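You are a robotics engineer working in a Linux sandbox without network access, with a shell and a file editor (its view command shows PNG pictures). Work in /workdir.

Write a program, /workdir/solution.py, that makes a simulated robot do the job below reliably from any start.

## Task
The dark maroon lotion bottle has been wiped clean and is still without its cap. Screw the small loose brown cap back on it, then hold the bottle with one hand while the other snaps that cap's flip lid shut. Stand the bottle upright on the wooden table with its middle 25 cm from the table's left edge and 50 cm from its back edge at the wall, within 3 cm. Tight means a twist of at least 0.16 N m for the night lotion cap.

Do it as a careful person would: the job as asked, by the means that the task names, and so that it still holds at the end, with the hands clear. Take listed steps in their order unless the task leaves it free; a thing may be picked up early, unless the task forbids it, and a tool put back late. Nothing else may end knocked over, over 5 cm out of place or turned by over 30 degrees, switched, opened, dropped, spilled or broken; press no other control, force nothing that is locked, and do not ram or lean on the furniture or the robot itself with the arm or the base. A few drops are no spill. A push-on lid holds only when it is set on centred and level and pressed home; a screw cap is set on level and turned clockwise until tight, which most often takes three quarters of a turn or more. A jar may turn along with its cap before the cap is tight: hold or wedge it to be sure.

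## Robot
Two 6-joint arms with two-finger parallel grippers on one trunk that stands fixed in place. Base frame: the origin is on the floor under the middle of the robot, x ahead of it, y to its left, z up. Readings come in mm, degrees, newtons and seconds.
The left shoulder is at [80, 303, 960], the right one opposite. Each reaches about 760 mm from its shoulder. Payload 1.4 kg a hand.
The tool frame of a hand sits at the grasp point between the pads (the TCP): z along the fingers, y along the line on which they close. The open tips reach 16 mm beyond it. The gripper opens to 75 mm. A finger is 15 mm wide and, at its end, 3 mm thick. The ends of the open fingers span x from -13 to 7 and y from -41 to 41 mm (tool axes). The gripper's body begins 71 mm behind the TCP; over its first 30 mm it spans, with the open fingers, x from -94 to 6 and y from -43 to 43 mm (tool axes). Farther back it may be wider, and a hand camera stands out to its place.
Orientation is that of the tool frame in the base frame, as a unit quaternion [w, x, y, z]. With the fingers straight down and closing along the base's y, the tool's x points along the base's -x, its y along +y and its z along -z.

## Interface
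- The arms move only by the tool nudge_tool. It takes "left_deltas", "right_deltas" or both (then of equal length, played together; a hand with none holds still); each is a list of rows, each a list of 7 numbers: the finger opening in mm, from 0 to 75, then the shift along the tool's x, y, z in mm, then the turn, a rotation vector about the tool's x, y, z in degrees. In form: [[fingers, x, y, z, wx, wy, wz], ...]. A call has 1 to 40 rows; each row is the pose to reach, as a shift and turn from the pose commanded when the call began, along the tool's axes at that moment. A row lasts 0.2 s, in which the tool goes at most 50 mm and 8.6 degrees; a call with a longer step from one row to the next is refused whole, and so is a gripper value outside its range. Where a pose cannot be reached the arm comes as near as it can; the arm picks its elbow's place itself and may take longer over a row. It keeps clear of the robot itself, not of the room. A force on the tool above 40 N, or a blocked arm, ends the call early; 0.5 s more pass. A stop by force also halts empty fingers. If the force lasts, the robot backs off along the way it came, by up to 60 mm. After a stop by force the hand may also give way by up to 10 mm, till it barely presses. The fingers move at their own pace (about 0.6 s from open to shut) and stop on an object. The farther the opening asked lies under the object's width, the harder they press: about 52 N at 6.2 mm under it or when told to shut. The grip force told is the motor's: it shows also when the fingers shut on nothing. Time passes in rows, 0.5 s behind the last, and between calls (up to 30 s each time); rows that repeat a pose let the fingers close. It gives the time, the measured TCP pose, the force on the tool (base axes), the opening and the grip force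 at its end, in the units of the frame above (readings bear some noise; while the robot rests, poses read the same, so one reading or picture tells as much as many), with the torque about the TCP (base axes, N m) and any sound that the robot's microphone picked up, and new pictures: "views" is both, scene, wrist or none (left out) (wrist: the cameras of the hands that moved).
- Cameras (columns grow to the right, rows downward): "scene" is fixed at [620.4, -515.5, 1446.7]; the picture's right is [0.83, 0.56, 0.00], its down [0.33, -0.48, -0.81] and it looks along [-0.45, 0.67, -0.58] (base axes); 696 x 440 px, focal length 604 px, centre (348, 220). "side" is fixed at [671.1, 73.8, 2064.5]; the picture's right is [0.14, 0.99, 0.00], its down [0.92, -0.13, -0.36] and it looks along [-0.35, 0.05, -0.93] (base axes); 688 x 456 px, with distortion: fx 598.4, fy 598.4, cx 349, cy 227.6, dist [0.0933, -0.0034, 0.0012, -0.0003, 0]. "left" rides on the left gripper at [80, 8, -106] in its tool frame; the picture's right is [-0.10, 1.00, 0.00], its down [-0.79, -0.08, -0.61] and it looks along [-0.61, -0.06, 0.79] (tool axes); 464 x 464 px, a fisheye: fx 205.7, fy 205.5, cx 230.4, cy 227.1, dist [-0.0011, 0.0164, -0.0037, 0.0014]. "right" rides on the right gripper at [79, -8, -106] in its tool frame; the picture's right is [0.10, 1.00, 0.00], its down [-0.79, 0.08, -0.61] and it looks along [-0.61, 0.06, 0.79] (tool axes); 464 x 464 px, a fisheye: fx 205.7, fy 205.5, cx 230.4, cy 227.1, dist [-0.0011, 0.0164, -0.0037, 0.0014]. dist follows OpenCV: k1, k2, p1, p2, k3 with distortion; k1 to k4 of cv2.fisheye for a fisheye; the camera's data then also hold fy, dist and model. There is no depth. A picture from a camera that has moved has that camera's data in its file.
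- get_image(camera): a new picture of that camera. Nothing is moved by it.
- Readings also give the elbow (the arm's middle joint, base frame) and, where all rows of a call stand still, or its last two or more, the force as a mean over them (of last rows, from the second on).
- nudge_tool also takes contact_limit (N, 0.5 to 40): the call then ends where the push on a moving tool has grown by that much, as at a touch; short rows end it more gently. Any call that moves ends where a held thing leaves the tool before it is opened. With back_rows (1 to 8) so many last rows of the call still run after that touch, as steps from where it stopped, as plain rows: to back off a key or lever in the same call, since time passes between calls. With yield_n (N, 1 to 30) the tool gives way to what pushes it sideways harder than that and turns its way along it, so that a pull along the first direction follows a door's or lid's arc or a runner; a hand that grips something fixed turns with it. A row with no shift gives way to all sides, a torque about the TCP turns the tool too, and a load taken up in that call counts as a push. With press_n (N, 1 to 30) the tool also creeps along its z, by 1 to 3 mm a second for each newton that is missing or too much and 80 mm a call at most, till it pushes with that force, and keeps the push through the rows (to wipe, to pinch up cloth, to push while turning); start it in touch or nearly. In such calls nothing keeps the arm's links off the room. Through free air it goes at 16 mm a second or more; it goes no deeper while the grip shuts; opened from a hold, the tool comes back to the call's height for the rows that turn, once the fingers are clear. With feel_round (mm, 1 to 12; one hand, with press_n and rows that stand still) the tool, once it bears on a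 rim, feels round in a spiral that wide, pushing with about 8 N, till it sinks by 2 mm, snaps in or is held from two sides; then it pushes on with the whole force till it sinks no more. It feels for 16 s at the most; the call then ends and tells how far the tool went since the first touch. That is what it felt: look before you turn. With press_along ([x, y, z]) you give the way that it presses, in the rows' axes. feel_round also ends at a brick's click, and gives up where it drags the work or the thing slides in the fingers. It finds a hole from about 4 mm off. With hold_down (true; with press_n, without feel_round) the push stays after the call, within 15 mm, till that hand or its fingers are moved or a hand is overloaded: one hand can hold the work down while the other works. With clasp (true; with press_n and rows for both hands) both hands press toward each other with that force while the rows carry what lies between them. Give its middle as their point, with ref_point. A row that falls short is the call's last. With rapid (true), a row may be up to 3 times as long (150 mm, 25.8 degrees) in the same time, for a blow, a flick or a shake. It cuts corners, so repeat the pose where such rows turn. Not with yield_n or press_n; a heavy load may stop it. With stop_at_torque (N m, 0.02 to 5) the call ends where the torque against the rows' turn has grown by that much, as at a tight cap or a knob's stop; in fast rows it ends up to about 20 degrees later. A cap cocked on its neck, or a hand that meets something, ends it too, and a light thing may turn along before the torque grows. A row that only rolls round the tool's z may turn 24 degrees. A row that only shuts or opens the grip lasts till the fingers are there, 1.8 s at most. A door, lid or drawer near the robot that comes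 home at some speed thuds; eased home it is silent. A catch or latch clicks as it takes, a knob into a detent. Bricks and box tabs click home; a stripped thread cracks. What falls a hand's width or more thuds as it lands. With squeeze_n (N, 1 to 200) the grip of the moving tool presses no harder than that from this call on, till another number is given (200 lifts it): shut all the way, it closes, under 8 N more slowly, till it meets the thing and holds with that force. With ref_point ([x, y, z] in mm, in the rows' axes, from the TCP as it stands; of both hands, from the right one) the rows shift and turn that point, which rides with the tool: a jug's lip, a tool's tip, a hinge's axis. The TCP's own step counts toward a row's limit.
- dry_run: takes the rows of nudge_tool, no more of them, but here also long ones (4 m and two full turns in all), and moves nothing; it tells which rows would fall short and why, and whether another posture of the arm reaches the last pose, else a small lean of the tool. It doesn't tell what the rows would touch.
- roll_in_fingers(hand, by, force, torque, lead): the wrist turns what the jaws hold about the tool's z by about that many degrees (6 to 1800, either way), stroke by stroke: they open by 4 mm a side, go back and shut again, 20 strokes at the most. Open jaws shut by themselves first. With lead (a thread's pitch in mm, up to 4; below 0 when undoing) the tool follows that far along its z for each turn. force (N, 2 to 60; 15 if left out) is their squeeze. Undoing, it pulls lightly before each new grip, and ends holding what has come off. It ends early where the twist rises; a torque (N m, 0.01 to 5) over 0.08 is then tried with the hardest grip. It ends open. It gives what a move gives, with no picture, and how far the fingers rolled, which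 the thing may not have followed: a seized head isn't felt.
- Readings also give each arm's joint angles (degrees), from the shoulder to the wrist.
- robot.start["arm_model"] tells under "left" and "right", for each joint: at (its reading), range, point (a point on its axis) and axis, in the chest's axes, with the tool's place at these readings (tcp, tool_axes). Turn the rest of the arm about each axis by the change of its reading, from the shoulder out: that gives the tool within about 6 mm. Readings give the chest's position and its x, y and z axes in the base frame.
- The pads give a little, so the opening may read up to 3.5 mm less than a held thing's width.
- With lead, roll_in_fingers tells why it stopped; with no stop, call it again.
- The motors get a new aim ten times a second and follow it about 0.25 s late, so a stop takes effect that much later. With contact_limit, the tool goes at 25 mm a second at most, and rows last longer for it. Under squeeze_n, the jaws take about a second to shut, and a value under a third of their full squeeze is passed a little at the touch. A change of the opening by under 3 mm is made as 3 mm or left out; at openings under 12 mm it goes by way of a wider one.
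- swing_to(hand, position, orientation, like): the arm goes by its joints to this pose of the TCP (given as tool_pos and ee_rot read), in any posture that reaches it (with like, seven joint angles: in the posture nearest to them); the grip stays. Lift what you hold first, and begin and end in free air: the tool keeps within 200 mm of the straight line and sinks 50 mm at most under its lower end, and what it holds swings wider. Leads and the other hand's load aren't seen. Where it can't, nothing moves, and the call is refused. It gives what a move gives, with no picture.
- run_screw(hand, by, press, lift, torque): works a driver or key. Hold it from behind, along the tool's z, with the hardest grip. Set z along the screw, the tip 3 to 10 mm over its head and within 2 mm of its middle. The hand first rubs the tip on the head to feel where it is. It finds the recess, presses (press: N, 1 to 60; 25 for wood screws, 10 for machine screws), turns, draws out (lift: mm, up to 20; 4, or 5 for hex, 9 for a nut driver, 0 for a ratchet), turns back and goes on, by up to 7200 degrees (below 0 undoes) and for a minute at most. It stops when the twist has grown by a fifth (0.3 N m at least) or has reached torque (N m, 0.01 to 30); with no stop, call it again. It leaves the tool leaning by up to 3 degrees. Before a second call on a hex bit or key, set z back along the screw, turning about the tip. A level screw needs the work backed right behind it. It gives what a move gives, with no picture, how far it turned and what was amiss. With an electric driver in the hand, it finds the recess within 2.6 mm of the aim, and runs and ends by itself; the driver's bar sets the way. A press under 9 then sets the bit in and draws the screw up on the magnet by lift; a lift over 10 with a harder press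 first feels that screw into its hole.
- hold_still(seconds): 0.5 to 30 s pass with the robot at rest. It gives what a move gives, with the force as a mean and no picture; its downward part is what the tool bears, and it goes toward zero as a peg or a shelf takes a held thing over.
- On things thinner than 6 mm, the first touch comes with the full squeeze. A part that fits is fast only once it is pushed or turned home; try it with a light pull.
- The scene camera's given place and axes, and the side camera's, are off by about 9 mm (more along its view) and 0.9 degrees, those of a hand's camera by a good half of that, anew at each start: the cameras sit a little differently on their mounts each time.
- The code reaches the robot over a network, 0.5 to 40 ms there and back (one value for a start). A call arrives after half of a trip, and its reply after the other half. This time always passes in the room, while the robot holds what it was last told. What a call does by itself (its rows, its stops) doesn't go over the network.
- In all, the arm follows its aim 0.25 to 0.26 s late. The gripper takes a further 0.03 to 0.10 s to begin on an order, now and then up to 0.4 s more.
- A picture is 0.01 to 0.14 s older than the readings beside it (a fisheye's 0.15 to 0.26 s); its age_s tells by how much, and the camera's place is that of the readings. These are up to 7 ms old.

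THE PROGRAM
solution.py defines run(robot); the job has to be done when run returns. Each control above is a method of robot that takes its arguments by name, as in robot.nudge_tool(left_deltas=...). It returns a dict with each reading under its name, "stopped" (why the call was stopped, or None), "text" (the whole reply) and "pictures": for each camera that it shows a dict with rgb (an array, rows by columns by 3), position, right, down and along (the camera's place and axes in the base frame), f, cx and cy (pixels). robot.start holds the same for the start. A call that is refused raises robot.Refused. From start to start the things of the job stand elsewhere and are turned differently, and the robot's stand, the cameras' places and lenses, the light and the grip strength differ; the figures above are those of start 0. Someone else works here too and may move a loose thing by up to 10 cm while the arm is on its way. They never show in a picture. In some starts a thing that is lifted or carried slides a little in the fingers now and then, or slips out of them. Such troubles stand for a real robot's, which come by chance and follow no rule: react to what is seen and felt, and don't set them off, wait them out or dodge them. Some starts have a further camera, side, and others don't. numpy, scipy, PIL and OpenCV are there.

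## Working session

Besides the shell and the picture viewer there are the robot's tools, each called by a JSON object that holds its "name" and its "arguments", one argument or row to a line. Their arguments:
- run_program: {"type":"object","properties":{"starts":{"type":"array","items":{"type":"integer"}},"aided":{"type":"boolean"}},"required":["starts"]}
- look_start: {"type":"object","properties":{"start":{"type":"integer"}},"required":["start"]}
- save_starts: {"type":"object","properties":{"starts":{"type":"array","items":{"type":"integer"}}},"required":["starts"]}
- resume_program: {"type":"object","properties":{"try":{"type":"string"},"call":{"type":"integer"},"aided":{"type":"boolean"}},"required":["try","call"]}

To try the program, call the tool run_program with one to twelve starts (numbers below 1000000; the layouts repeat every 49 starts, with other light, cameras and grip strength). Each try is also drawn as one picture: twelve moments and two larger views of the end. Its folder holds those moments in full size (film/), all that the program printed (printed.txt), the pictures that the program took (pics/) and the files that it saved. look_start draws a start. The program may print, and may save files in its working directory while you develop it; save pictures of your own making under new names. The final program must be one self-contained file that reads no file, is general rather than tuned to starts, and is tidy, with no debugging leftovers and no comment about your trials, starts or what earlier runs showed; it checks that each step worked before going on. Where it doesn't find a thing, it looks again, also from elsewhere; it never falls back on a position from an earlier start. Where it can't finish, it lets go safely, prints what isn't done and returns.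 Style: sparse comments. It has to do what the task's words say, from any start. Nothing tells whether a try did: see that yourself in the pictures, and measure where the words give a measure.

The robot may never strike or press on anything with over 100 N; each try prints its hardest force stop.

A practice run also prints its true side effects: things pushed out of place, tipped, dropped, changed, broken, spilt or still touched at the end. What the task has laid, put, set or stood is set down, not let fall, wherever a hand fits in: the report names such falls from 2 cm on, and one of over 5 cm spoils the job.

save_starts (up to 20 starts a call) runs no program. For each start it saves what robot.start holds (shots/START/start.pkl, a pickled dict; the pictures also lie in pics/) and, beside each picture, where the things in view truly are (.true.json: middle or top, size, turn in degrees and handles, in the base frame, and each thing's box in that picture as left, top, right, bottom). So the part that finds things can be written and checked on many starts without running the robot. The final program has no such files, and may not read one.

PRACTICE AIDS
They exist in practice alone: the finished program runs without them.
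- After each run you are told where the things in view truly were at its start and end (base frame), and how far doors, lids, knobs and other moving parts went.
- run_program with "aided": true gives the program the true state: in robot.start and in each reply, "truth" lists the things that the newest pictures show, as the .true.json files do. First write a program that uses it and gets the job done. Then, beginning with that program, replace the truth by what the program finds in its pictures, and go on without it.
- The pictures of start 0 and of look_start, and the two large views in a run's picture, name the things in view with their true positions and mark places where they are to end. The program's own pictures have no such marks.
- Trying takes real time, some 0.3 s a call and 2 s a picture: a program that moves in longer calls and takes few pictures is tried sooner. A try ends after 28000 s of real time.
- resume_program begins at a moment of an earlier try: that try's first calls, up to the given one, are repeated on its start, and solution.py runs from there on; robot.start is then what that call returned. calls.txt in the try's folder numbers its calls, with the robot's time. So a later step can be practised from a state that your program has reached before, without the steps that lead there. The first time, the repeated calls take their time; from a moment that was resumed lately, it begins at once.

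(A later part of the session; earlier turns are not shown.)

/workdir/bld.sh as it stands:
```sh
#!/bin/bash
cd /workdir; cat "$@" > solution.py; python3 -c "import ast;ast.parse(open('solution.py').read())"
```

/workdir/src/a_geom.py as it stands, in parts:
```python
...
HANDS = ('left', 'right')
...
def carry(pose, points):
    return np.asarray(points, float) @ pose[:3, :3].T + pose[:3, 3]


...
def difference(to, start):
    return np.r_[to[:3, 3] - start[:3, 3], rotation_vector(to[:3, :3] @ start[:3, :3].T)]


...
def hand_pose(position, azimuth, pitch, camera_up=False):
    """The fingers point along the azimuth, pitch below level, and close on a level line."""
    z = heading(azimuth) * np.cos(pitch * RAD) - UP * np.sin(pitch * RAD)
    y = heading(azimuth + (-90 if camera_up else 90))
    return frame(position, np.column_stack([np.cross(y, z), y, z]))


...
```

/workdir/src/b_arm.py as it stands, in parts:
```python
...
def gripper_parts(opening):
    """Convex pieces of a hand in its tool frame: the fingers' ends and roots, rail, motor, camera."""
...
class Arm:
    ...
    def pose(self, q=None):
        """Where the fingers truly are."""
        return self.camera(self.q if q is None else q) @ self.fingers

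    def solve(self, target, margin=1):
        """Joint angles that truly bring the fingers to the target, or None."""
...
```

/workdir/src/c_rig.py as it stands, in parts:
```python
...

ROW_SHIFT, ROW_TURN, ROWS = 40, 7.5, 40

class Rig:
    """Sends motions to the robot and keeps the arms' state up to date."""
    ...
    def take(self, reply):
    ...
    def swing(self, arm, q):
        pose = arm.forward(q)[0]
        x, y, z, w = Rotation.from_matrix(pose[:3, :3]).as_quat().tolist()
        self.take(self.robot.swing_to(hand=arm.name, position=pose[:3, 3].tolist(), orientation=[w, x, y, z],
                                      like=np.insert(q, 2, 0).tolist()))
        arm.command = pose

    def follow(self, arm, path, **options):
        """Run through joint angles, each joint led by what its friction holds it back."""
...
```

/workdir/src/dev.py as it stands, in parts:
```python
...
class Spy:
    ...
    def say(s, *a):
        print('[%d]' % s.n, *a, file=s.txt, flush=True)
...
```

View /workdir/v/a.png

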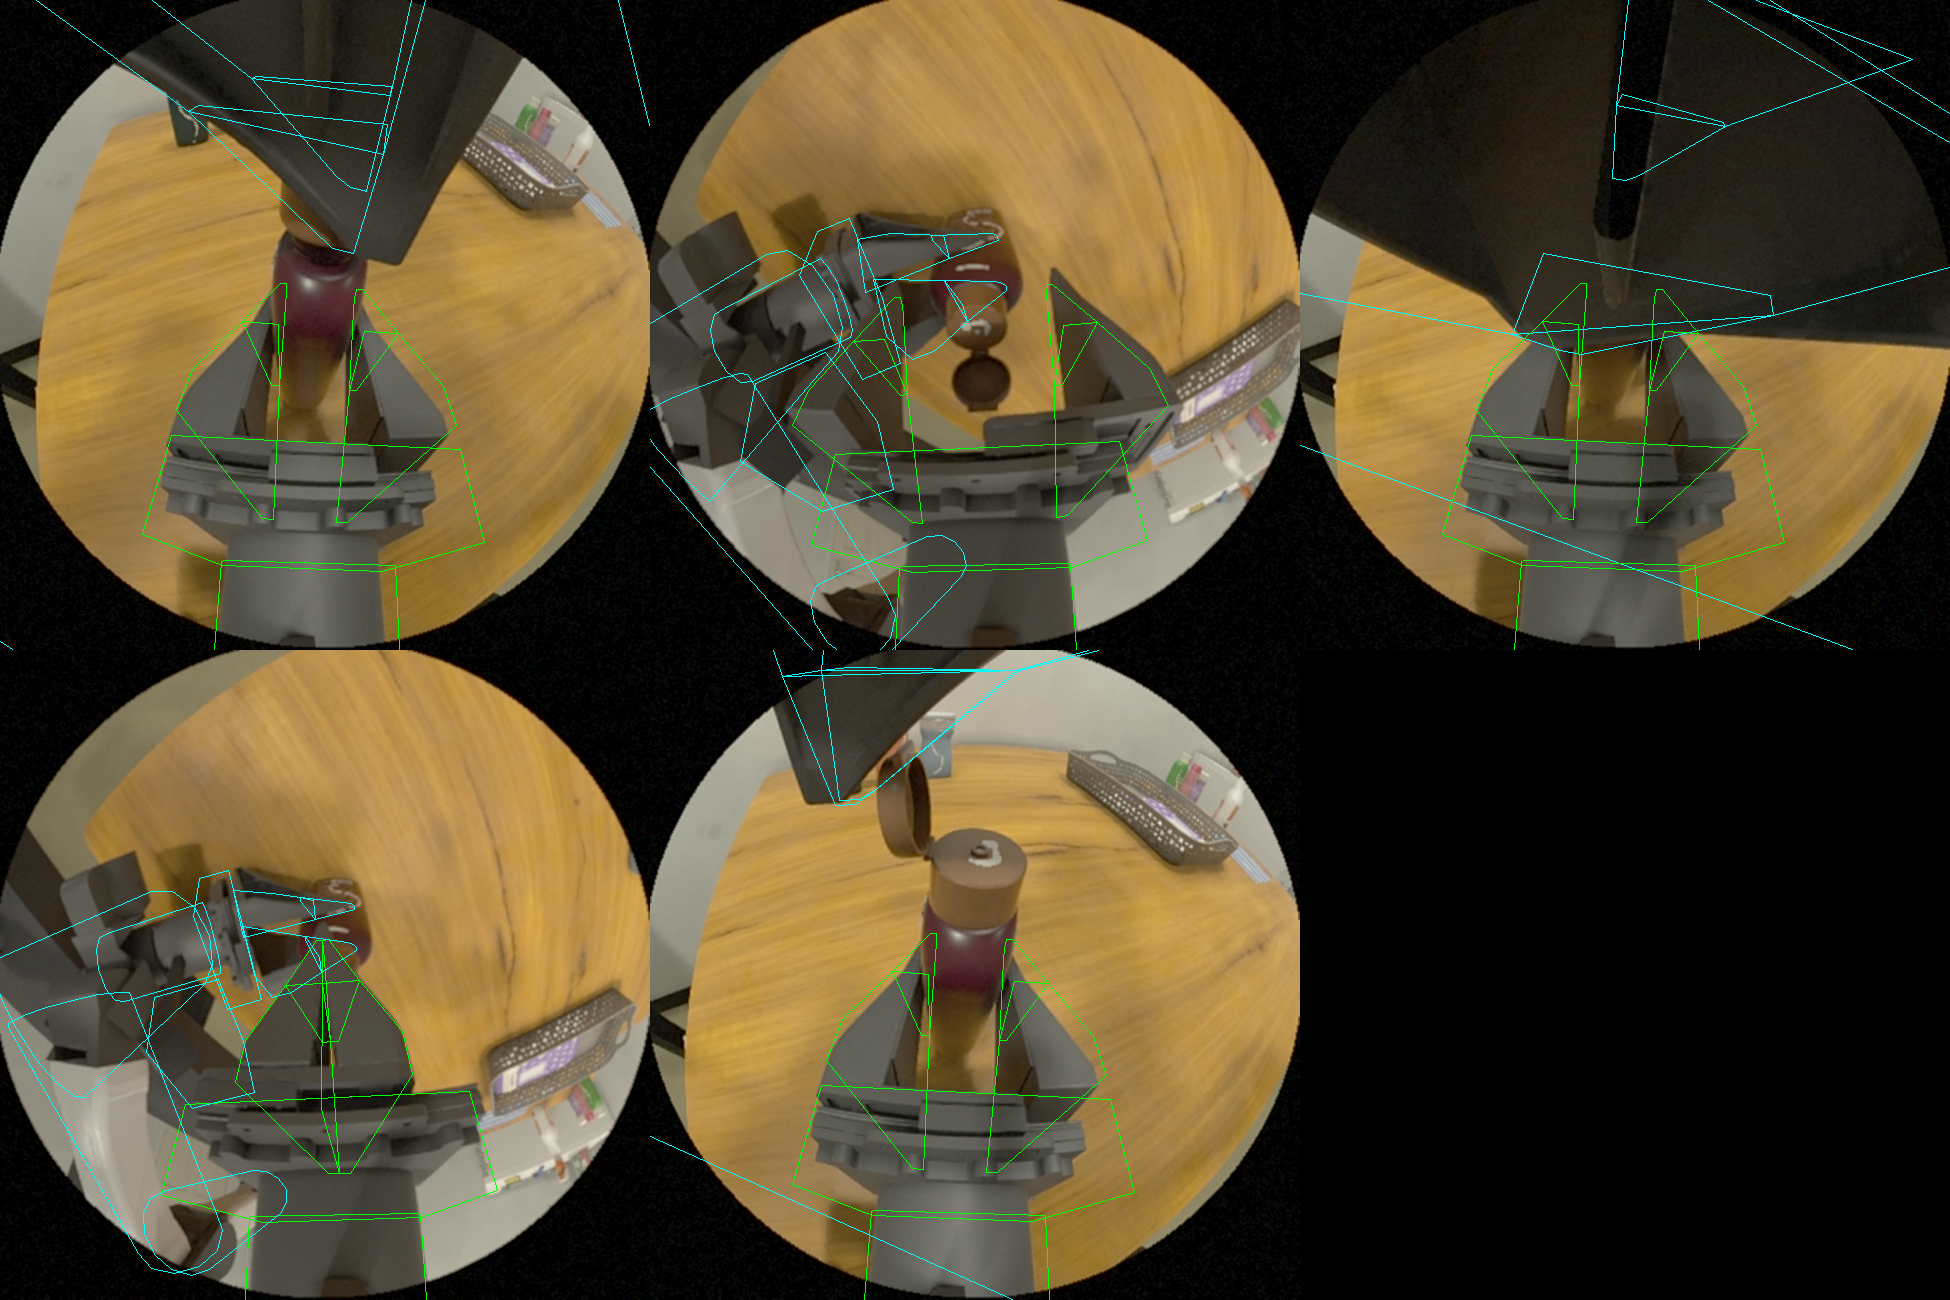

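```bash
cd /workdir; cat >> src/c_rig.py <<'E'

    def route(self, arm, goal):
        """Joint angles on a way to the goal that keeps the hand and its load above everything on the table."""
        floor = min(TRAVEL_HEIGHT, arm.lowest(arm.q), arm.lowest(goal)) - 1
        step = difference(arm.pose(goal), arm.pose())
        count = int(max(np.linalg.norm(step[:3]) / ROW_SHIFT, np.abs(goal - arm.q).max() / ROW_TURN)) + 2
        path = []
        for share in np.arange(1, count + 1) / count:
            q = arm.q + (goal - arm.q) * share
            rim = min(TRAVEL_HEIGHT, floor + 400 * min(share, 1 - share) * count / 10)
            while arm.lowest(q) < rim and q[1] > -20:
                q[1] -= 1
            path.append(q)
        return path

    def travel(self, arm, goal, **options):
        return self.follow(arm, self.route(arm, goal), **options)
E
sed -i 's/^ROW_SHIFT, ROW_TURN, ROWS = 40, 7.5, 40/ROW_SHIFT, ROW_TURN, ROWS = 40, 7.5, 40\nTRAVEL_HEIGHT = 925/' src/c_rig.py
cat >> src/b_arm.py <<'E'

    def lowest(self, q):
        return carry(self.pose(q), np.vstack(gripper_parts(75)))[:, 2].min()
E
cat > p3.py <<'E'

def run(robot):
    spy=Spy(robot); g=Rig(spy); L,R=g.left,g.right; say=spy.say
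    def pic(name):
        spy.get_image(camera=name)
    def go(arm,*a):
        q=arm.solve(hand_pose(*a)); g.travel(arm,q); g.take(spy.hold_still(seconds=.5)); say(arm.name,q,arm.q-q,arm.lowest(q))
        return q
    for arm,s in((L,1),(R,-1)):
        q=go(arm,[280,s*400,975],0,90); g.swing(arm,q); say(arm.q-q); g.take(spy.hold_still(seconds=.5)); pic(arm.name)
    for c in spy.start['pictures']:
        if c not in HANDS: pic(c)
    go(L,[300,140,955],-80,90); pic('left')
    go(L,[400,90,945],40,85); pic('left')
    go(L,[560,170,985],0,45); pic('left')
    go(L,[280,400,975],0,90)
    go(R,[300,-140,955],80,90); pic('right')
    go(R,[400,-90,945],-40,85); pic('right')
    go(R,[560,-150,985],15,45); pic('right')
    go(R,[280,-400,975],0,90)
E
./bld.sh src/a_geom.py src/b_arm.py src/c_rig.py src/d_view.py src/dev.py p3.py; python3 summ.py | grep -v '^ ' | tail -19 | cut -c1-190
```

```text
30 B ([591.0, -74.0, 815.0], [56.0, 35.0, 130.0], 137.0) C ([530.0, 50.0, 759.0], [31.0, 30.0, 18.0], -90.0, 0) L 100.0 T ([598.0, -230.0, 750.0], [1240.0, 725.0], -90.0) True
31 B ([613.0, -192.0, 815.0], [56.0, 35.0, 130.0], 162.0) C ([421.0, 0.0, 759.0], [31.0, 30.0, 18.0], -90.0, 0) L 100.0 T ([547.0, -280.0, 750.0], [1240.0, 725.0], -90.0) True
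32 B ([431.0, -213.0, 815.0], [56.0, 35.0, 130.0], 76.0) C ([415.0, -50.0, 759.0], [31.0, 30.0, 18.0], -90.0, 0) L 100.0 T None True
33 B ([568.0, -100.0, 815.0], [56.0, 35.0, 130.0], 20.0) C ([538.0, 0.0, 759.0], [31.0, 30.0, 18.0], -90.0, 0) L 100.0 T ([597.0, -280.0, 750.0], [1240.0, 725.0], -90.0) True
34 B ([401.0, 84.0, 815.0], [56.0, 35.0, 130.0], -150.0) C ([209.0, 209.0, 759.0], [31.0, 30.0, 18.0], -45.0, 0) L 100.0 T ([585.0, 189.0, 750.0], [1240.0, 725.0], -45.0) True
35 B ([520.0, -85.0, 815.0], [56.0, 35.0, 130.0], -34.0) C ([300.0, 63.0, 759.0], [31.0, 30.0, 18.0], -90.0, 0) L 100.0 T ([498.0, -330.0, 750.0], [1240.0, 725.0], -90.0) True
36 B ([505.0, -172.0, 815.0], [56.0, 35.0, 130.0], -95.0) C ([405.0, -50.0, 759.0], [31.0, 30.0, 18.0], -90.0, 0) L 100.0 T ([497.0, -330.0, 750.0], [1240.0, 725.0], -90.0) True
37 B ([399.0, -105.0, 815.0], [56.0, 35.0, 130.0], 152.0) C ([300.0, 29.0, 759.0], [31.0, 30.0, 18.0], -90.0, 0) L 100.0 T ([497.0, -330.0, 750.0], [1240.0, 725.0], -90.0) True
38 B ([418.0, -172.0, 815.0], [56.0, 35.0, 130.0], -55.0) C ([384.0, 0.0, 759.0], [31.0, 30.0, 18.0], -90.0, 0) L 100.0 T ([497.0, -280.0, 750.0], [1240.0, 725.0], -90.0) True
39 B ([322.0, -59.0, 815.0], [56.0, 35.0, 130.0], -141.0) C ([300.0, 115.0, 759.0], [31.0, 30.0, 18.0], -90.0, 0) L 100.0 T ([497.0, -280.0, 750.0], [1240.0, 725.0], -90.0) True
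40 B ([435.0, -134.0, 815.0], [56.0, 35.0, 130.0], -59.0) C ([295.0, 0.0, 759.0], [31.0, 30.0, 18.0], -90.0, 0) L 100.0 T ([647.0, -280.0, 750.0], [1240.0, 725.0], -90.0) True
41 B ([488.0, -165.0, 815.0], [56.0, 35.0, 130.0], -141.0) C ([350.0, -4.0, 759.0], [31.0, 30.0, 18.0], -90.0, 0) L 100.0 T ([547.0, -230.0, 750.0], [1240.0, 725.0], -90.0) True
42 B ([517.0, -202.0, 815.0], [56.0, 35.0, 130.0], 160.0) C ([447.0, 0.0, 759.0], [31.0, 30.0, 18.0], -90.0, 0) L 100.0 T ([497.0, -280.0, 750.0], [1240.0, 725.0], -90.0) True
43 B ([420.0, -94.0, 815.0], [56.0, 35.0, 130.0], -67.0) C ([400.0, 55.0, 759.0], [31.0, 30.0, 18.0], -90.0, 0) L 100.0 T ([597.0, -280.0, 750.0], [1240.0, 725.0], -90.0) True
44 B ([740.0, -110.0, 815.0], [56.0, 35.0, 130.0], 79.0) C ([532.0, 50.0, 759.0], [31.0, 30.0, 18.0], -90.0, 0) L 100.0 T ([547.0, -230.0, 750.0], [1240.0, 725.0], -90.0) True
45 B ([502.0, 72.0, 815.0], [56.0, 35.0, 130.0], 123.0) C ([350.0, 190.0, 759.0], [31.0, 30.0, 18.0], -90.0, 0) L 100.0 T ([547.0, -230.0, 750.0], [1240.0, 725.0], -90.0) True
46 B ([446.0, -88.0, 815.0], [56.0, 35.0, 130.0], 77.0) C ([406.0, 50.0, 759.0], [31.0, 30.0, 18.0], -90.0, 0) L 100.0 T ([547.0, -230.0, 750.0], [1240.0, 725.0], -90.0) True
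47 B ([599.0, -72.0, 815.0], [56.0, 35.0, 130.0], -102.0) C ([451.0, 50.0, 759.0], [31.0, 30.0, 18.0], -90.0, 0) L 100.0 T ([497.0, -230.0, 750.0], [1240.0, 725.0], -90.0) True
48 B ([526.0, -8.0, 815.0], [56.0, 35.0, 130.0], -54.0) C ([350.0, 83.0, 759.0], [31.0, 30.0, 18.0], -90.0, 0) L 100.0 T ([547.0, -280.0, 750.0], [1240.0, 725.0], -90.0) True
```

{"name": "run_program", "arguments": {
  "starts": [0,3,7,13,44,57,76,83],
  "aided": true
}}

```text
start 0: the program ran to its end; ended at 43 s after 34 calls; force stops 0; side effects: none; picture: runs/018_start0/film.png
truly, at the start (base frame, mm): night lotion bottle middle [422.0, 16.0, 815.0], turned 22.0 degrees; night lotion flip lid middle [228.0, 158.0, 783.0], turned to 100.0 degrees (shut 0.0, open 150.0); wooden table top [585.0, 118.0, 750.0], turned -45.0 degrees; elbow rub flip lid middle [517.0, 476.0, 893.0], turned to -0.0 degrees (shut 0.0, open 150.0); elbow rub cap middle [518.0, 477.0, 880.0], turned -49.0 degrees; night lotion cap middle [214.0, 143.0, 759.0], turned -45.0 degrees; hand lotion flip lid middle [585.0, 430.0, 880.0], turned to -0.0 degrees (shut 0.0, open 150.0); elbow rub bottle middle [518.0, 477.0, 815.0], turned -49.0 degrees; hand lotion cap middle [585.0, 431.0, 868.0], turned -45.0 degrees; hand lotion bottle middle [585.0, 431.0, 809.0], turned -45.0 degrees; foot talc flip lid middle [644.0, 384.0, 862.0], turned to -0.0 degrees (shut 0.0, open 150.0); foot talc cap middle [644.0, 384.0, 849.0], turned -48.0 degrees; foot talc bottle middle [644.0, 384.0, 800.0], turned -48.0 degrees
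truly, at the end (base frame, mm): night lotion bottle middle [422.0, 16.0, 815.0], turned 22.0 degrees; night lotion flip lid middle [228.0, 158.0, 783.0], turned to 100.0 degrees (shut 0.0, open 150.0); wooden table top [585.0, 118.0, 750.0], turned -45.0 degrees; elbow rub flip lid middle [517.0, 476.0, 893.0], turned to -0.0 degrees (shut 0.0, open 150.0); elbow rub cap middle [518.0, 477.0, 880.0], turned -49.0 degrees; elbow rub bottle middle [518.0, 477.0, 815.0], turned -49.0 degrees; hand lotion flip lid middle [585.0, 430.0, 880.0], turned to -0.0 degrees (shut 0.0, open 150.0); hand lotion cap middle [585.0, 431.0, 868.0], turned -45.0 degrees; night lotion cap middle [214.0, 143.0, 759.0], turned -45.0 degrees; hand lotion bottle middle [585.0, 431.0, 809.0], turned -45.0 degrees; foot talc flip lid middle [644.0, 384.0, 862.0], turned to -0.0 degrees (shut 0.0, open 150.0); foot talc cap middle [644.0, 384.0, 849.0], turned -48.0 degrees; foot talc bottle middle [644.0, 384.0, 800.0], turned -48.0 degrees
truly, parts that move: night lotion flip lid turns from 0 (shut) to 150 (open) degrees: 100 at the start, 100 to 100 on the way, 100 at the end; elbow rub flip lid turns from 0 (shut) to 150 (open) degrees: -0 at the start, -0 to -0 on the way, -0 at the end; hand lotion flip lid turns from 0 (shut) to 150 (open) degrees: -0 at the start, -0 to -0 on the way, -0 at the end; foot talc flip lid turns from 0 (shut) to 150 (open) degrees: -0 at the start, -0 to -0 on the way, -0 at the end

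start 3: the program ran to its end; ended at 42 s after 34 calls; force stops 0; side effects: none; picture: runs/018_start3/film.png
truly, at the start (base frame, mm): night lotion bottle middle [434.0, -64.0, 815.0], turned -174.0 degrees; night lotion flip lid middle [385.0, 110.0, 783.0], turned to 100.0 degrees (shut 0.0, open 150.0); wooden table top [401.0, -302.0, 750.0], turned -135.0 degrees; fresh wet wipe middle [353.0, -481.0, 760.0], its own corners [[313.0, -415.0, 760.0], [286.0, -442.0, 760.0], [392.0, -547.0, 760.0], [419.0, -521.0, 760.0]], 65% lying open; pack of wet wipes middle [352.0, -482.0, 759.0]; night lotion cap middle [370.0, 125.0, 759.0], turned -135.0 degrees; plastic basket middle [410.0, -471.0, 788.0], turned -135.0 degrees; crumpled wet wipe middle [402.0, -368.0, 762.0], its own corners [[383.0, -294.0, 778.0], [352.0, -370.0, 753.0], [389.0, -431.0, 770.0], [450.0, -355.0, 753.0]], 54% lying open; folded wet wipe middle [487.0, -444.0, 755.0], its own corners [[490.0, -394.0, 753.0], [490.0, -393.0, 753.0], [489.0, -395.0, 754.0], [491.0, -395.0, 754.0]], 27% lying open; spray bottle trigger middle [129.0, -759.0, 975.0], turned to -0.0 degrees (shut 0.0, open 20.0); dish cloth middle [71.0, -626.0, 751.0], its own corners [[74.0, -489.0, 751.0], [-62.0, -618.0, 751.0], [66.0, -756.0, 751.0], [203.0, -627.0, 751.0]], 100% lying open; aloe gel flip lid middle [304.0, -799.0, 893.0], turned to -0.0 degrees (shut 0.0, open 150.0); aloe gel cap middle [304.0, -799.0, 880.0], turned -143.0 degrees; foot talc flip lid middle [612.0, -306.0, 862.0], turned to -0.0 degrees (shut 0.0, open 150.0); foot talc cap middle [612.0, -306.0, 849.0], turned -138.0 degrees; aloe gel bottle middle [304.0, -799.0, 815.0], turned -143.0 degrees
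truly, at the end (base frame, mm): night lotion bottle middle [434.0, -64.0, 815.0], turned -174.0 degrees; night lotion flip lid middle [385.0, 110.0, 783.0], turned to 100.0 degrees (shut 0.0, open 150.0); wooden table top [401.0, -302.0, 750.0], turned -135.0 degrees; fresh wet wipe middle [353.0, -481.0, 760.0], its own corners [[313.0, -415.0, 760.0], [286.0, -442.0, 760.0], [392.0, -547.0, 760.0], [419.0, -521.0, 760.0]], 65% lying open; pack of wet wipes middle [352.0, -482.0, 759.0]; crumpled wet wipe middle [402.0, -368.0, 762.0], its own corners [[383.0, -294.0, 778.0], [352.0, -370.0, 753.0], [389.0, -431.0, 770.0], [450.0, -355.0, 753.0]], 54% lying open; plastic basket middle [410.0, -471.0, 788.0], turned -135.0 degrees; folded wet wipe middle [487.0, -444.0, 755.0], its own corners [[490.0, -394.0, 753.0], [490.0, -393.0, 753.0], [489.0, -395.0, 754.0], [491.0, -395.0, 754.0]], 27% lying open; night lotion cap middle [370.0, 125.0, 759.0], turned -135.0 degrees; foot talc flip lid middle [612.0, -306.0, 862.0], turned to -0.0 degrees (shut 0.0, open 150.0); foot talc cap middle [612.0, -306.0, 849.0], turned -138.0 degrees; dish cloth middle [71.0, -626.0, 751.0], its own corners [[74.0, -489.0, 751.0], [-62.0, -618.0, 751.0], [66.0, -756.0, 751.0], [203.0, -627.0, 751.0]], 100% lying open; foot talc bottle middle [612.0, -306.0, 800.0], turned -138.0 degrees; aloe gel flip lid middle [304.0, -799.0, 893.0], turned to -0.0 degrees (shut 0.0, open 150.0); aloe gel cap middle [304.0, -799.0, 880.0], turned -143.0 degrees; hand lotion flip lid middle [658.0, -246.0, 880.0], turned to -0.0 degrees (shut 0.0, open 150.0)
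truly, parts that move: night lotion flip lid turns from 0 (shut) to 150 (open) degrees: 100 at the start, 100 to 100 on the way, 100 at the end; spray bottle trigger turns from 0 (shut) to 20 (open) degrees: -0 at the start, -0 to -0 on the way, -0 at the end; aloe gel flip lid turns from 0 (shut) to 150 (open) degrees: -0 at the start, -0 to -0 on the way, -0 at the end; foot talc flip lid turns from 0 (shut) to 150 (open) degrees: -0 at the start, -0 to -0 on the way, -0 at the end; hand lotion flip lid turns from 0 (shut) to 150 (open) degrees: -0 at the start, -0 to -0 on the way, -0 at the end; elbow rub flip lid turns from 0 (shut) to 150 (open) degrees: -0 at the start, -0 to -0 on the way, -0 at the end

start 7: the program ran to its end; ended at 45 s after 34 calls; force stops 0; side effects: none; picture: runs/018_start7/film.png
truly, at the start (base frame, mm): night lotion bottle middle [670.0, -96.0, 815.0], turned 73.0 degrees; night lotion flip lid middle [489.0, 0.0, 783.0], turned to 100.0 degrees (shut 0.0, open 150.0); wooden table top [547.0, -280.0, 750.0], turned -90.0 degrees; night lotion cap middle [468.0, 0.0, 759.0], turned -90.0 degrees; crumpled wet wipe middle [594.0, -326.0, 762.0], its own corners [[528.0, -287.0, 778.0], [560.0, -363.0, 753.0], [630.0, -380.0, 770.0], [619.0, -283.0, 753.0]], 54% lying open
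truly, at the end (base frame, mm): night lotion bottle middle [670.0, -96.0, 815.0], turned 73.0 degrees; night lotion flip lid middle [489.0, 0.0, 783.0], turned to 100.0 degrees (shut 0.0, open 150.0); wooden table top [547.0, -280.0, 750.0], turned -90.0 degrees; crumpled wet wipe middle [594.0, -326.0, 762.0], its own corners [[528.0, -287.0, 778.0], [560.0, -363.0, 753.0], [630.0, -380.0, 770.0], [619.0, -283.0, 753.0]], 54% lying open; fresh wet wipe middle [639.0, -441.0, 760.0], its own corners [[564.0, -423.0, 760.0], [564.0, -460.0, 760.0], [714.0, -460.0, 760.0], [714.0, -422.0, 760.0]], 65% lying open; pack of wet wipes middle [640.0, -442.0, 759.0]; plastic basket middle [673.0, -394.0, 788.0], turned -90.0 degrees
truly, parts that move: night lotion flip lid turns from 0 (shut) to 150 (open) degrees: 100 at the start, 100 to 100 on the way, 100 at the end; elbow rub flip lid turns from 0 (shut) to 150 (open) degrees: -0 at the start, -0 to -0 on the way, -0 at the end; hand lotion flip lid turns from 0 (shut) to 150 (open) degrees: -0 at the start, -0 to -0 on the way, -0 at the end; foot talc flip lid turns from 0 (shut) to 150 (open) degrees: -0 at the start, -0 to -0 on the way, -0 at the end

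start 13: the program ran to its end; ended at 44 s after 34 calls; force stops 0; side effects: none; picture: runs/018_start13/film.png
truly, at the start (base frame, mm): night lotion bottle middle [632.0, 13.0, 815.0], turned 140.0 degrees; night lotion flip lid middle [550.0, -132.0, 783.0], turned to 100.0 degrees (shut 0.0, open 150.0); wooden table top [830.0, 198.0, 750.0], turned 0.0 degrees; elbow rub flip lid middle [529.0, 298.0, 893.0], turned to -0.0 degrees (shut 0.0, open 150.0); elbow rub cap middle [529.0, 298.0, 880.0], turned -4.0 degrees; elbow rub bottle middle [529.0, 298.0, 815.0], turned -4.0 degrees; night lotion cap middle [550.0, -153.0, 759.0], turned 0.0 degrees; hand lotion flip lid middle [609.0, 313.0, 880.0], turned to -0.0 degrees (shut 0.0, open 150.0); hand lotion cap middle [609.0, 313.0, 868.0], turned 0.0 degrees; hand lotion bottle middle [609.0, 313.0, 809.0], turned 0.0 degrees; foot talc flip lid middle [684.0, 321.0, 862.0], turned to -0.0 degrees (shut 0.0, open 150.0); foot talc cap middle [684.0, 321.0, 849.0], turned -3.0 degrees
truly, at the end (base frame, mm): night lotion bottle middle [632.0, 13.0, 815.0], turned 140.0 degrees; night lotion flip lid middle [550.0, -132.0, 783.0], turned to 100.0 degrees (shut 0.0, open 150.0); wooden table top [830.0, 198.0, 750.0], turned 0.0 degrees; elbow rub flip lid middle [529.0, 298.0, 893.0], turned to -0.0 degrees (shut 0.0, open 150.0); elbow rub cap middle [529.0, 298.0, 880.0], turned -4.0 degrees; elbow rub bottle middle [529.0, 298.0, 815.0], turned -4.0 degrees; hand lotion flip lid middle [609.0, 313.0, 880.0], turned to -0.0 degrees (shut 0.0, open 150.0); hand lotion cap middle [609.0, 313.0, 868.0], turned 0.0 degrees; hand lotion bottle middle [609.0, 313.0, 809.0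], turned 0.0 degrees; night lotion cap middle [550.0, -153.0, 759.0], turned 0.0 degrees; foot talc flip lid middle [684.0, 321.0, 862.0], turned to -0.0 degrees (shut 0.0, open 150.0); foot talc cap middle [684.0, 321.0, 849.0], turned -3.0 degrees
truly, parts that move: night lotion flip lid turns from 0 (shut) to 150 (open) degrees: 100 at the start, 100 to 100 on the way, 100 at the end; elbow rub flip lid turns from 0 (shut) to 150 (open) degrees: -0 at the start, -0 to -0 on the way, -0 at the end; hand lotion flip lid turns from 0 (shut) to 150 (open) degrees: -0 at the start, -0 to -0 on the way, -0 at the end; foot talc flip lid turns from 0 (shut) to 150 (open) degrees: -0 at the start, -0 to -0 on the way, -0 at the end

start 44: the program ran to its end; ended at 44 s after 34 calls; force stops 0; side effects: none; picture: runs/018_start44/film.png
truly, at the start (base frame, mm): night lotion bottle middle [740.0, -110.0, 815.0], turned 79.0 degrees; night lotion flip lid middle [553.0, 50.0, 783.0], turned to 100.0 degrees (shut 0.0, open 150.0); wooden table top [547.0, -230.0, 750.0], turned -90.0 degrees; night lotion cap middle [532.0, 50.0, 759.0], turned -90.0 degrees; crumpled wet wipe middle [594.0, -276.0, 762.0], its own corners [[528.0, -237.0, 778.0], [560.0, -313.0, 753.0], [630.0, -330.0, 770.0], [619.0, -233.0, 753.0]], 54% lying open
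truly, at the end (base frame, mm): night lotion bottle middle [740.0, -110.0, 815.0], turned 79.0 degrees; night lotion flip lid middle [553.0, 50.0, 783.0], turned to 100.0 degrees (shut 0.0, open 150.0); wooden table top [547.0, -230.0, 750.0], turned -90.0 degrees; crumpled wet wipe middle [594.0, -276.0, 762.0], its own corners [[528.0, -237.0, 778.0], [560.0, -313.0, 753.0], [630.0, -330.0, 770.0], [619.0, -233.0, 753.0]], 54% lying open; fresh wet wipe middle [639.0, -391.0, 760.0], its own corners [[564.0, -373.0, 760.0], [564.0, -410.0, 760.0], [714.0, -410.0, 760.0], [714.0, -372.0, 760.0]], 65% lying open; pack of wet wipes middle [640.0, -392.0, 759.0]; plastic basket middle [673.0, -344.0, 788.0], turned -90.0 degrees
truly, parts that move: night lotion flip lid turns from 0 (shut) to 150 (open) degrees: 100 at the start, 100 to 100 on the way, 100 at the end; elbow rub flip lid turns from 0 (shut) to 150 (open) degrees: -0 at the start, -0 to -0 on the way, -0 at the end

start 57: the program ran to its end; ended at 44 s after 34 calls; force stops 0; side effects: none; picture: runs/018_start57/film.png
truly, at the start (base frame, mm): night lotion bottle middle [262.0, -98.0, 815.0], turned 55.0 degrees; night lotion flip lid middle [289.0, 50.0, 783.0], turned to 100.0 degrees (shut 0.0, open 150.0); wooden table top [498.0, -230.0, 750.0], turned -90.0 degrees; night lotion cap middle [268.0, 50.0, 759.0], turned -90.0 degrees; crumpled wet wipe middle [544.0, -276.0, 762.0], its own corners [[478.0, -237.0, 778.0], [510.0, -313.0, 753.0], [580.0, -330.0, 770.0], [569.0, -233.0, 753.0]], 54% lying open; elbow rub flip lid middle [719.0, 71.0, 893.0], turned to -0.0 degrees (shut 0.0, open 150.0); elbow rub cap middle [719.0, 71.0, 880.0], turned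 -94.0 degrees
truly, at the end (base frame, mm): night lotion bottle middle [262.0, -98.0, 815.0], turned 55.0 degrees; night lotion flip lid middle [289.0, 50.0, 783.0], turned to 100.0 degrees (shut 0.0, open 150.0); wooden table top [498.0, -230.0, 750.0], turned -90.0 degrees; crumpled wet wipe middle [544.0, -276.0, 762.0], its own corners [[478.0, -237.0, 778.0], [510.0, -313.0, 753.0], [580.0, -330.0, 770.0], [569.0, -233.0, 753.0]], 54% lying open; fresh wet wipe middle [590.0, -391.0, 760.0], its own corners [[514.0, -372.0, 760.0], [515.0, -410.0, 760.0], [665.0, -410.0, 760.0], [664.0, -372.0, 760.0]], 65% lying open; pack of wet wipes middle [590.0, -392.0, 759.0]; night lotion cap middle [268.0, 50.0, 759.0], turned -90.0 degrees; plastic basket middle [623.0, -343.0, 788.0], turned -90.0 degrees; dish cloth middle [493.0, -692.0, 751.0], its own corners [[398.0, -593.0, 751.0], [393.0, -781.0, 751.0], [581.0, -788.0, 751.0], [587.0, -600.0, 751.0]], 100% lying open
truly, parts that move: night lotion flip lid turns from 0 (shut) to 150 (open) degrees: 100 at the start, 100 to 100 on the way, 100 at the end; elbow rub flip lid turns from 0 (shut) to 150 (open) degrees: -0 at the start, -0 to -0 on the way, -0 at the end; hand lotion flip lid turns from 0 (shut) to 150 (open) degrees: -0 at the start, -0 to -0 on the way, -0 at the end; foot talc flip lid turns from 0 (shut) to 150 (open) degrees: -0 at the start, -0 to -0 on the way, -0 at the end

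start 76: the program ran to its end; ended at 44 s after 34 calls; force stops 0; side effects: none; picture: runs/018_start76/film.png
truly, at the start (base frame, mm): night lotion bottle middle [633.0, -138.0, 815.0], turned -24.0 degrees; night lotion flip lid middle [435.0, -60.0, 783.0], turned to 100.0 degrees (shut 0.0, open 150.0); wooden table top [868.0, -23.0, 750.0], turned -45.0 degrees; night lotion cap middle [420.0, -75.0, 759.0], turned -45.0 degrees; elbow rub flip lid middle [724.0, 259.0, 893.0], turned to -0.0 degrees (shut 0.0, open 150.0); elbow rub cap middle [724.0, 259.0, 880.0], turned -49.0 degrees
truly, at the end (base frame, mm): night lotion bottle middle [633.0, -138.0, 815.0], turned -24.0 degrees; night lotion flip lid middle [435.0, -60.0, 783.0], turned to 100.0 degrees (shut 0.0, open 150.0); wooden table top [868.0, -23.0, 750.0], turned -45.0 degrees; night lotion cap middle [420.0, -75.0, 759.0], turned -45.0 degrees
truly, parts that move: night lotion flip lid turns from 0 (shut) to 150 (open) degrees: 100 at the start, 100 to 100 on the way, 100 at the end; elbow rub flip lid turns from 0 (shut) to 150 (open) degrees: -0 at the start, -0 to -0 on the way, -0 at the end; hand lotion flip lid turns from 0 (shut) to 150 (open) degrees: -0 at the start, -0 to -0 on the way, -0 at the end; foot talc flip lid turns from 0 (shut) to 150 (open) degrees: -0 at the start, -0 to -0 on the way, -0 at the end

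start 83: the program ran to its end; ended at 44 s after 34 calls; force stops 0; side effects: none; picture: runs/018_start83/film.png
truly, at the start (base frame, mm): night lotion bottle middle [401.0, 84.0, 815.0], turned -150.0 degrees; night lotion flip lid middle [224.0, 224.0, 783.0], turned to 100.0 degrees (shut 0.0, open 150.0); wooden table top [585.0, 189.0, 750.0], turned -45.0 degrees; elbow rub flip lid middle [513.0, 543.0, 893.0], turned to -0.0 degrees (shut 0.0, open 150.0); elbow rub cap middle [513.0, 543.0, 880.0], turned -49.0 degrees; night lotion cap middle [209.0, 209.0, 759.0], turned -45.0 degrees; elbow rub bottle middle [513.0, 543.0, 815.0], turned -49.0 degrees; hand lotion flip lid middle [580.0, 497.0, 880.0], turned to -0.0 degrees (shut 0.0, open 150.0); hand lotion cap middle [581.0, 497.0, 868.0], turned -45.0 degrees; hand lotion bottle middle [581.0, 497.0, 809.0], turned -45.0 degrees; foot talc flip lid middle [639.0, 450.0, 862.0], turned to -0.0 degrees (shut 0.0, open 150.0); foot talc cap middle [639.0, 450.0, 849.0], turned -48.0 degrees; foot talc bottle middle [639.0, 450.0, 800.0], turned -48.0 degrees
truly, at the end (base frame, mm): night lotion bottle middle [401.0, 84.0, 815.0], turned -150.0 degrees; night lotion flip lid middle [224.0, 224.0, 783.0], turned to 100.0 degrees (shut 0.0, open 150.0); wooden table top [585.0, 189.0, 750.0], turned -45.0 degrees; elbow rub flip lid middle [513.0, 543.0, 893.0], turned to -0.0 degrees (shut 0.0, open 150.0); night lotion cap middle [209.0, 209.0, 759.0], turned -45.0 degrees; elbow rub cap middle [513.0, 543.0, 880.0], turned -49.0 degrees; elbow rub bottle middle [513.0, 543.0, 815.0], turned -49.0 degrees; hand lotion flip lid middle [580.0, 497.0, 880.0], turned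 to -0.0 degrees (shut 0.0, open 150.0); hand lotion cap middle [581.0, 497.0, 868.0], turned -45.0 degrees; hand lotion bottle middle [581.0, 497.0, 809.0], turned -45.0 degrees; foot talc flip lid middle [639.0, 450.0, 862.0], turned to -0.0 degrees (shut 0.0, open 150.0); foot talc cap middle [639.0, 450.0, 849.0], turned -48.0 degrees; foot talc bottle middle [639.0, 450.0, 800.0], turned -48.0 degrees
truly, parts that move: night lotion flip lid turns from 0 (shut) to 150 (open) degrees: 100 at the start, 100 to 100 on the way, 100 at the end; elbow rub flip lid turns from 0 (shut) to 150 (open) degrees: -0 at the start, -0 to -0 on the way, -0 at the end; hand lotion flip lid turns from 0 (shut) to 150 (open) degrees: -0 at the start, -0 to -0 on the way, -0 at the end; foot talc flip lid turns from 0 (shut) to 150 (open) degrees: -0 at the start, -0 to -0 on the way, -0 at the end
```

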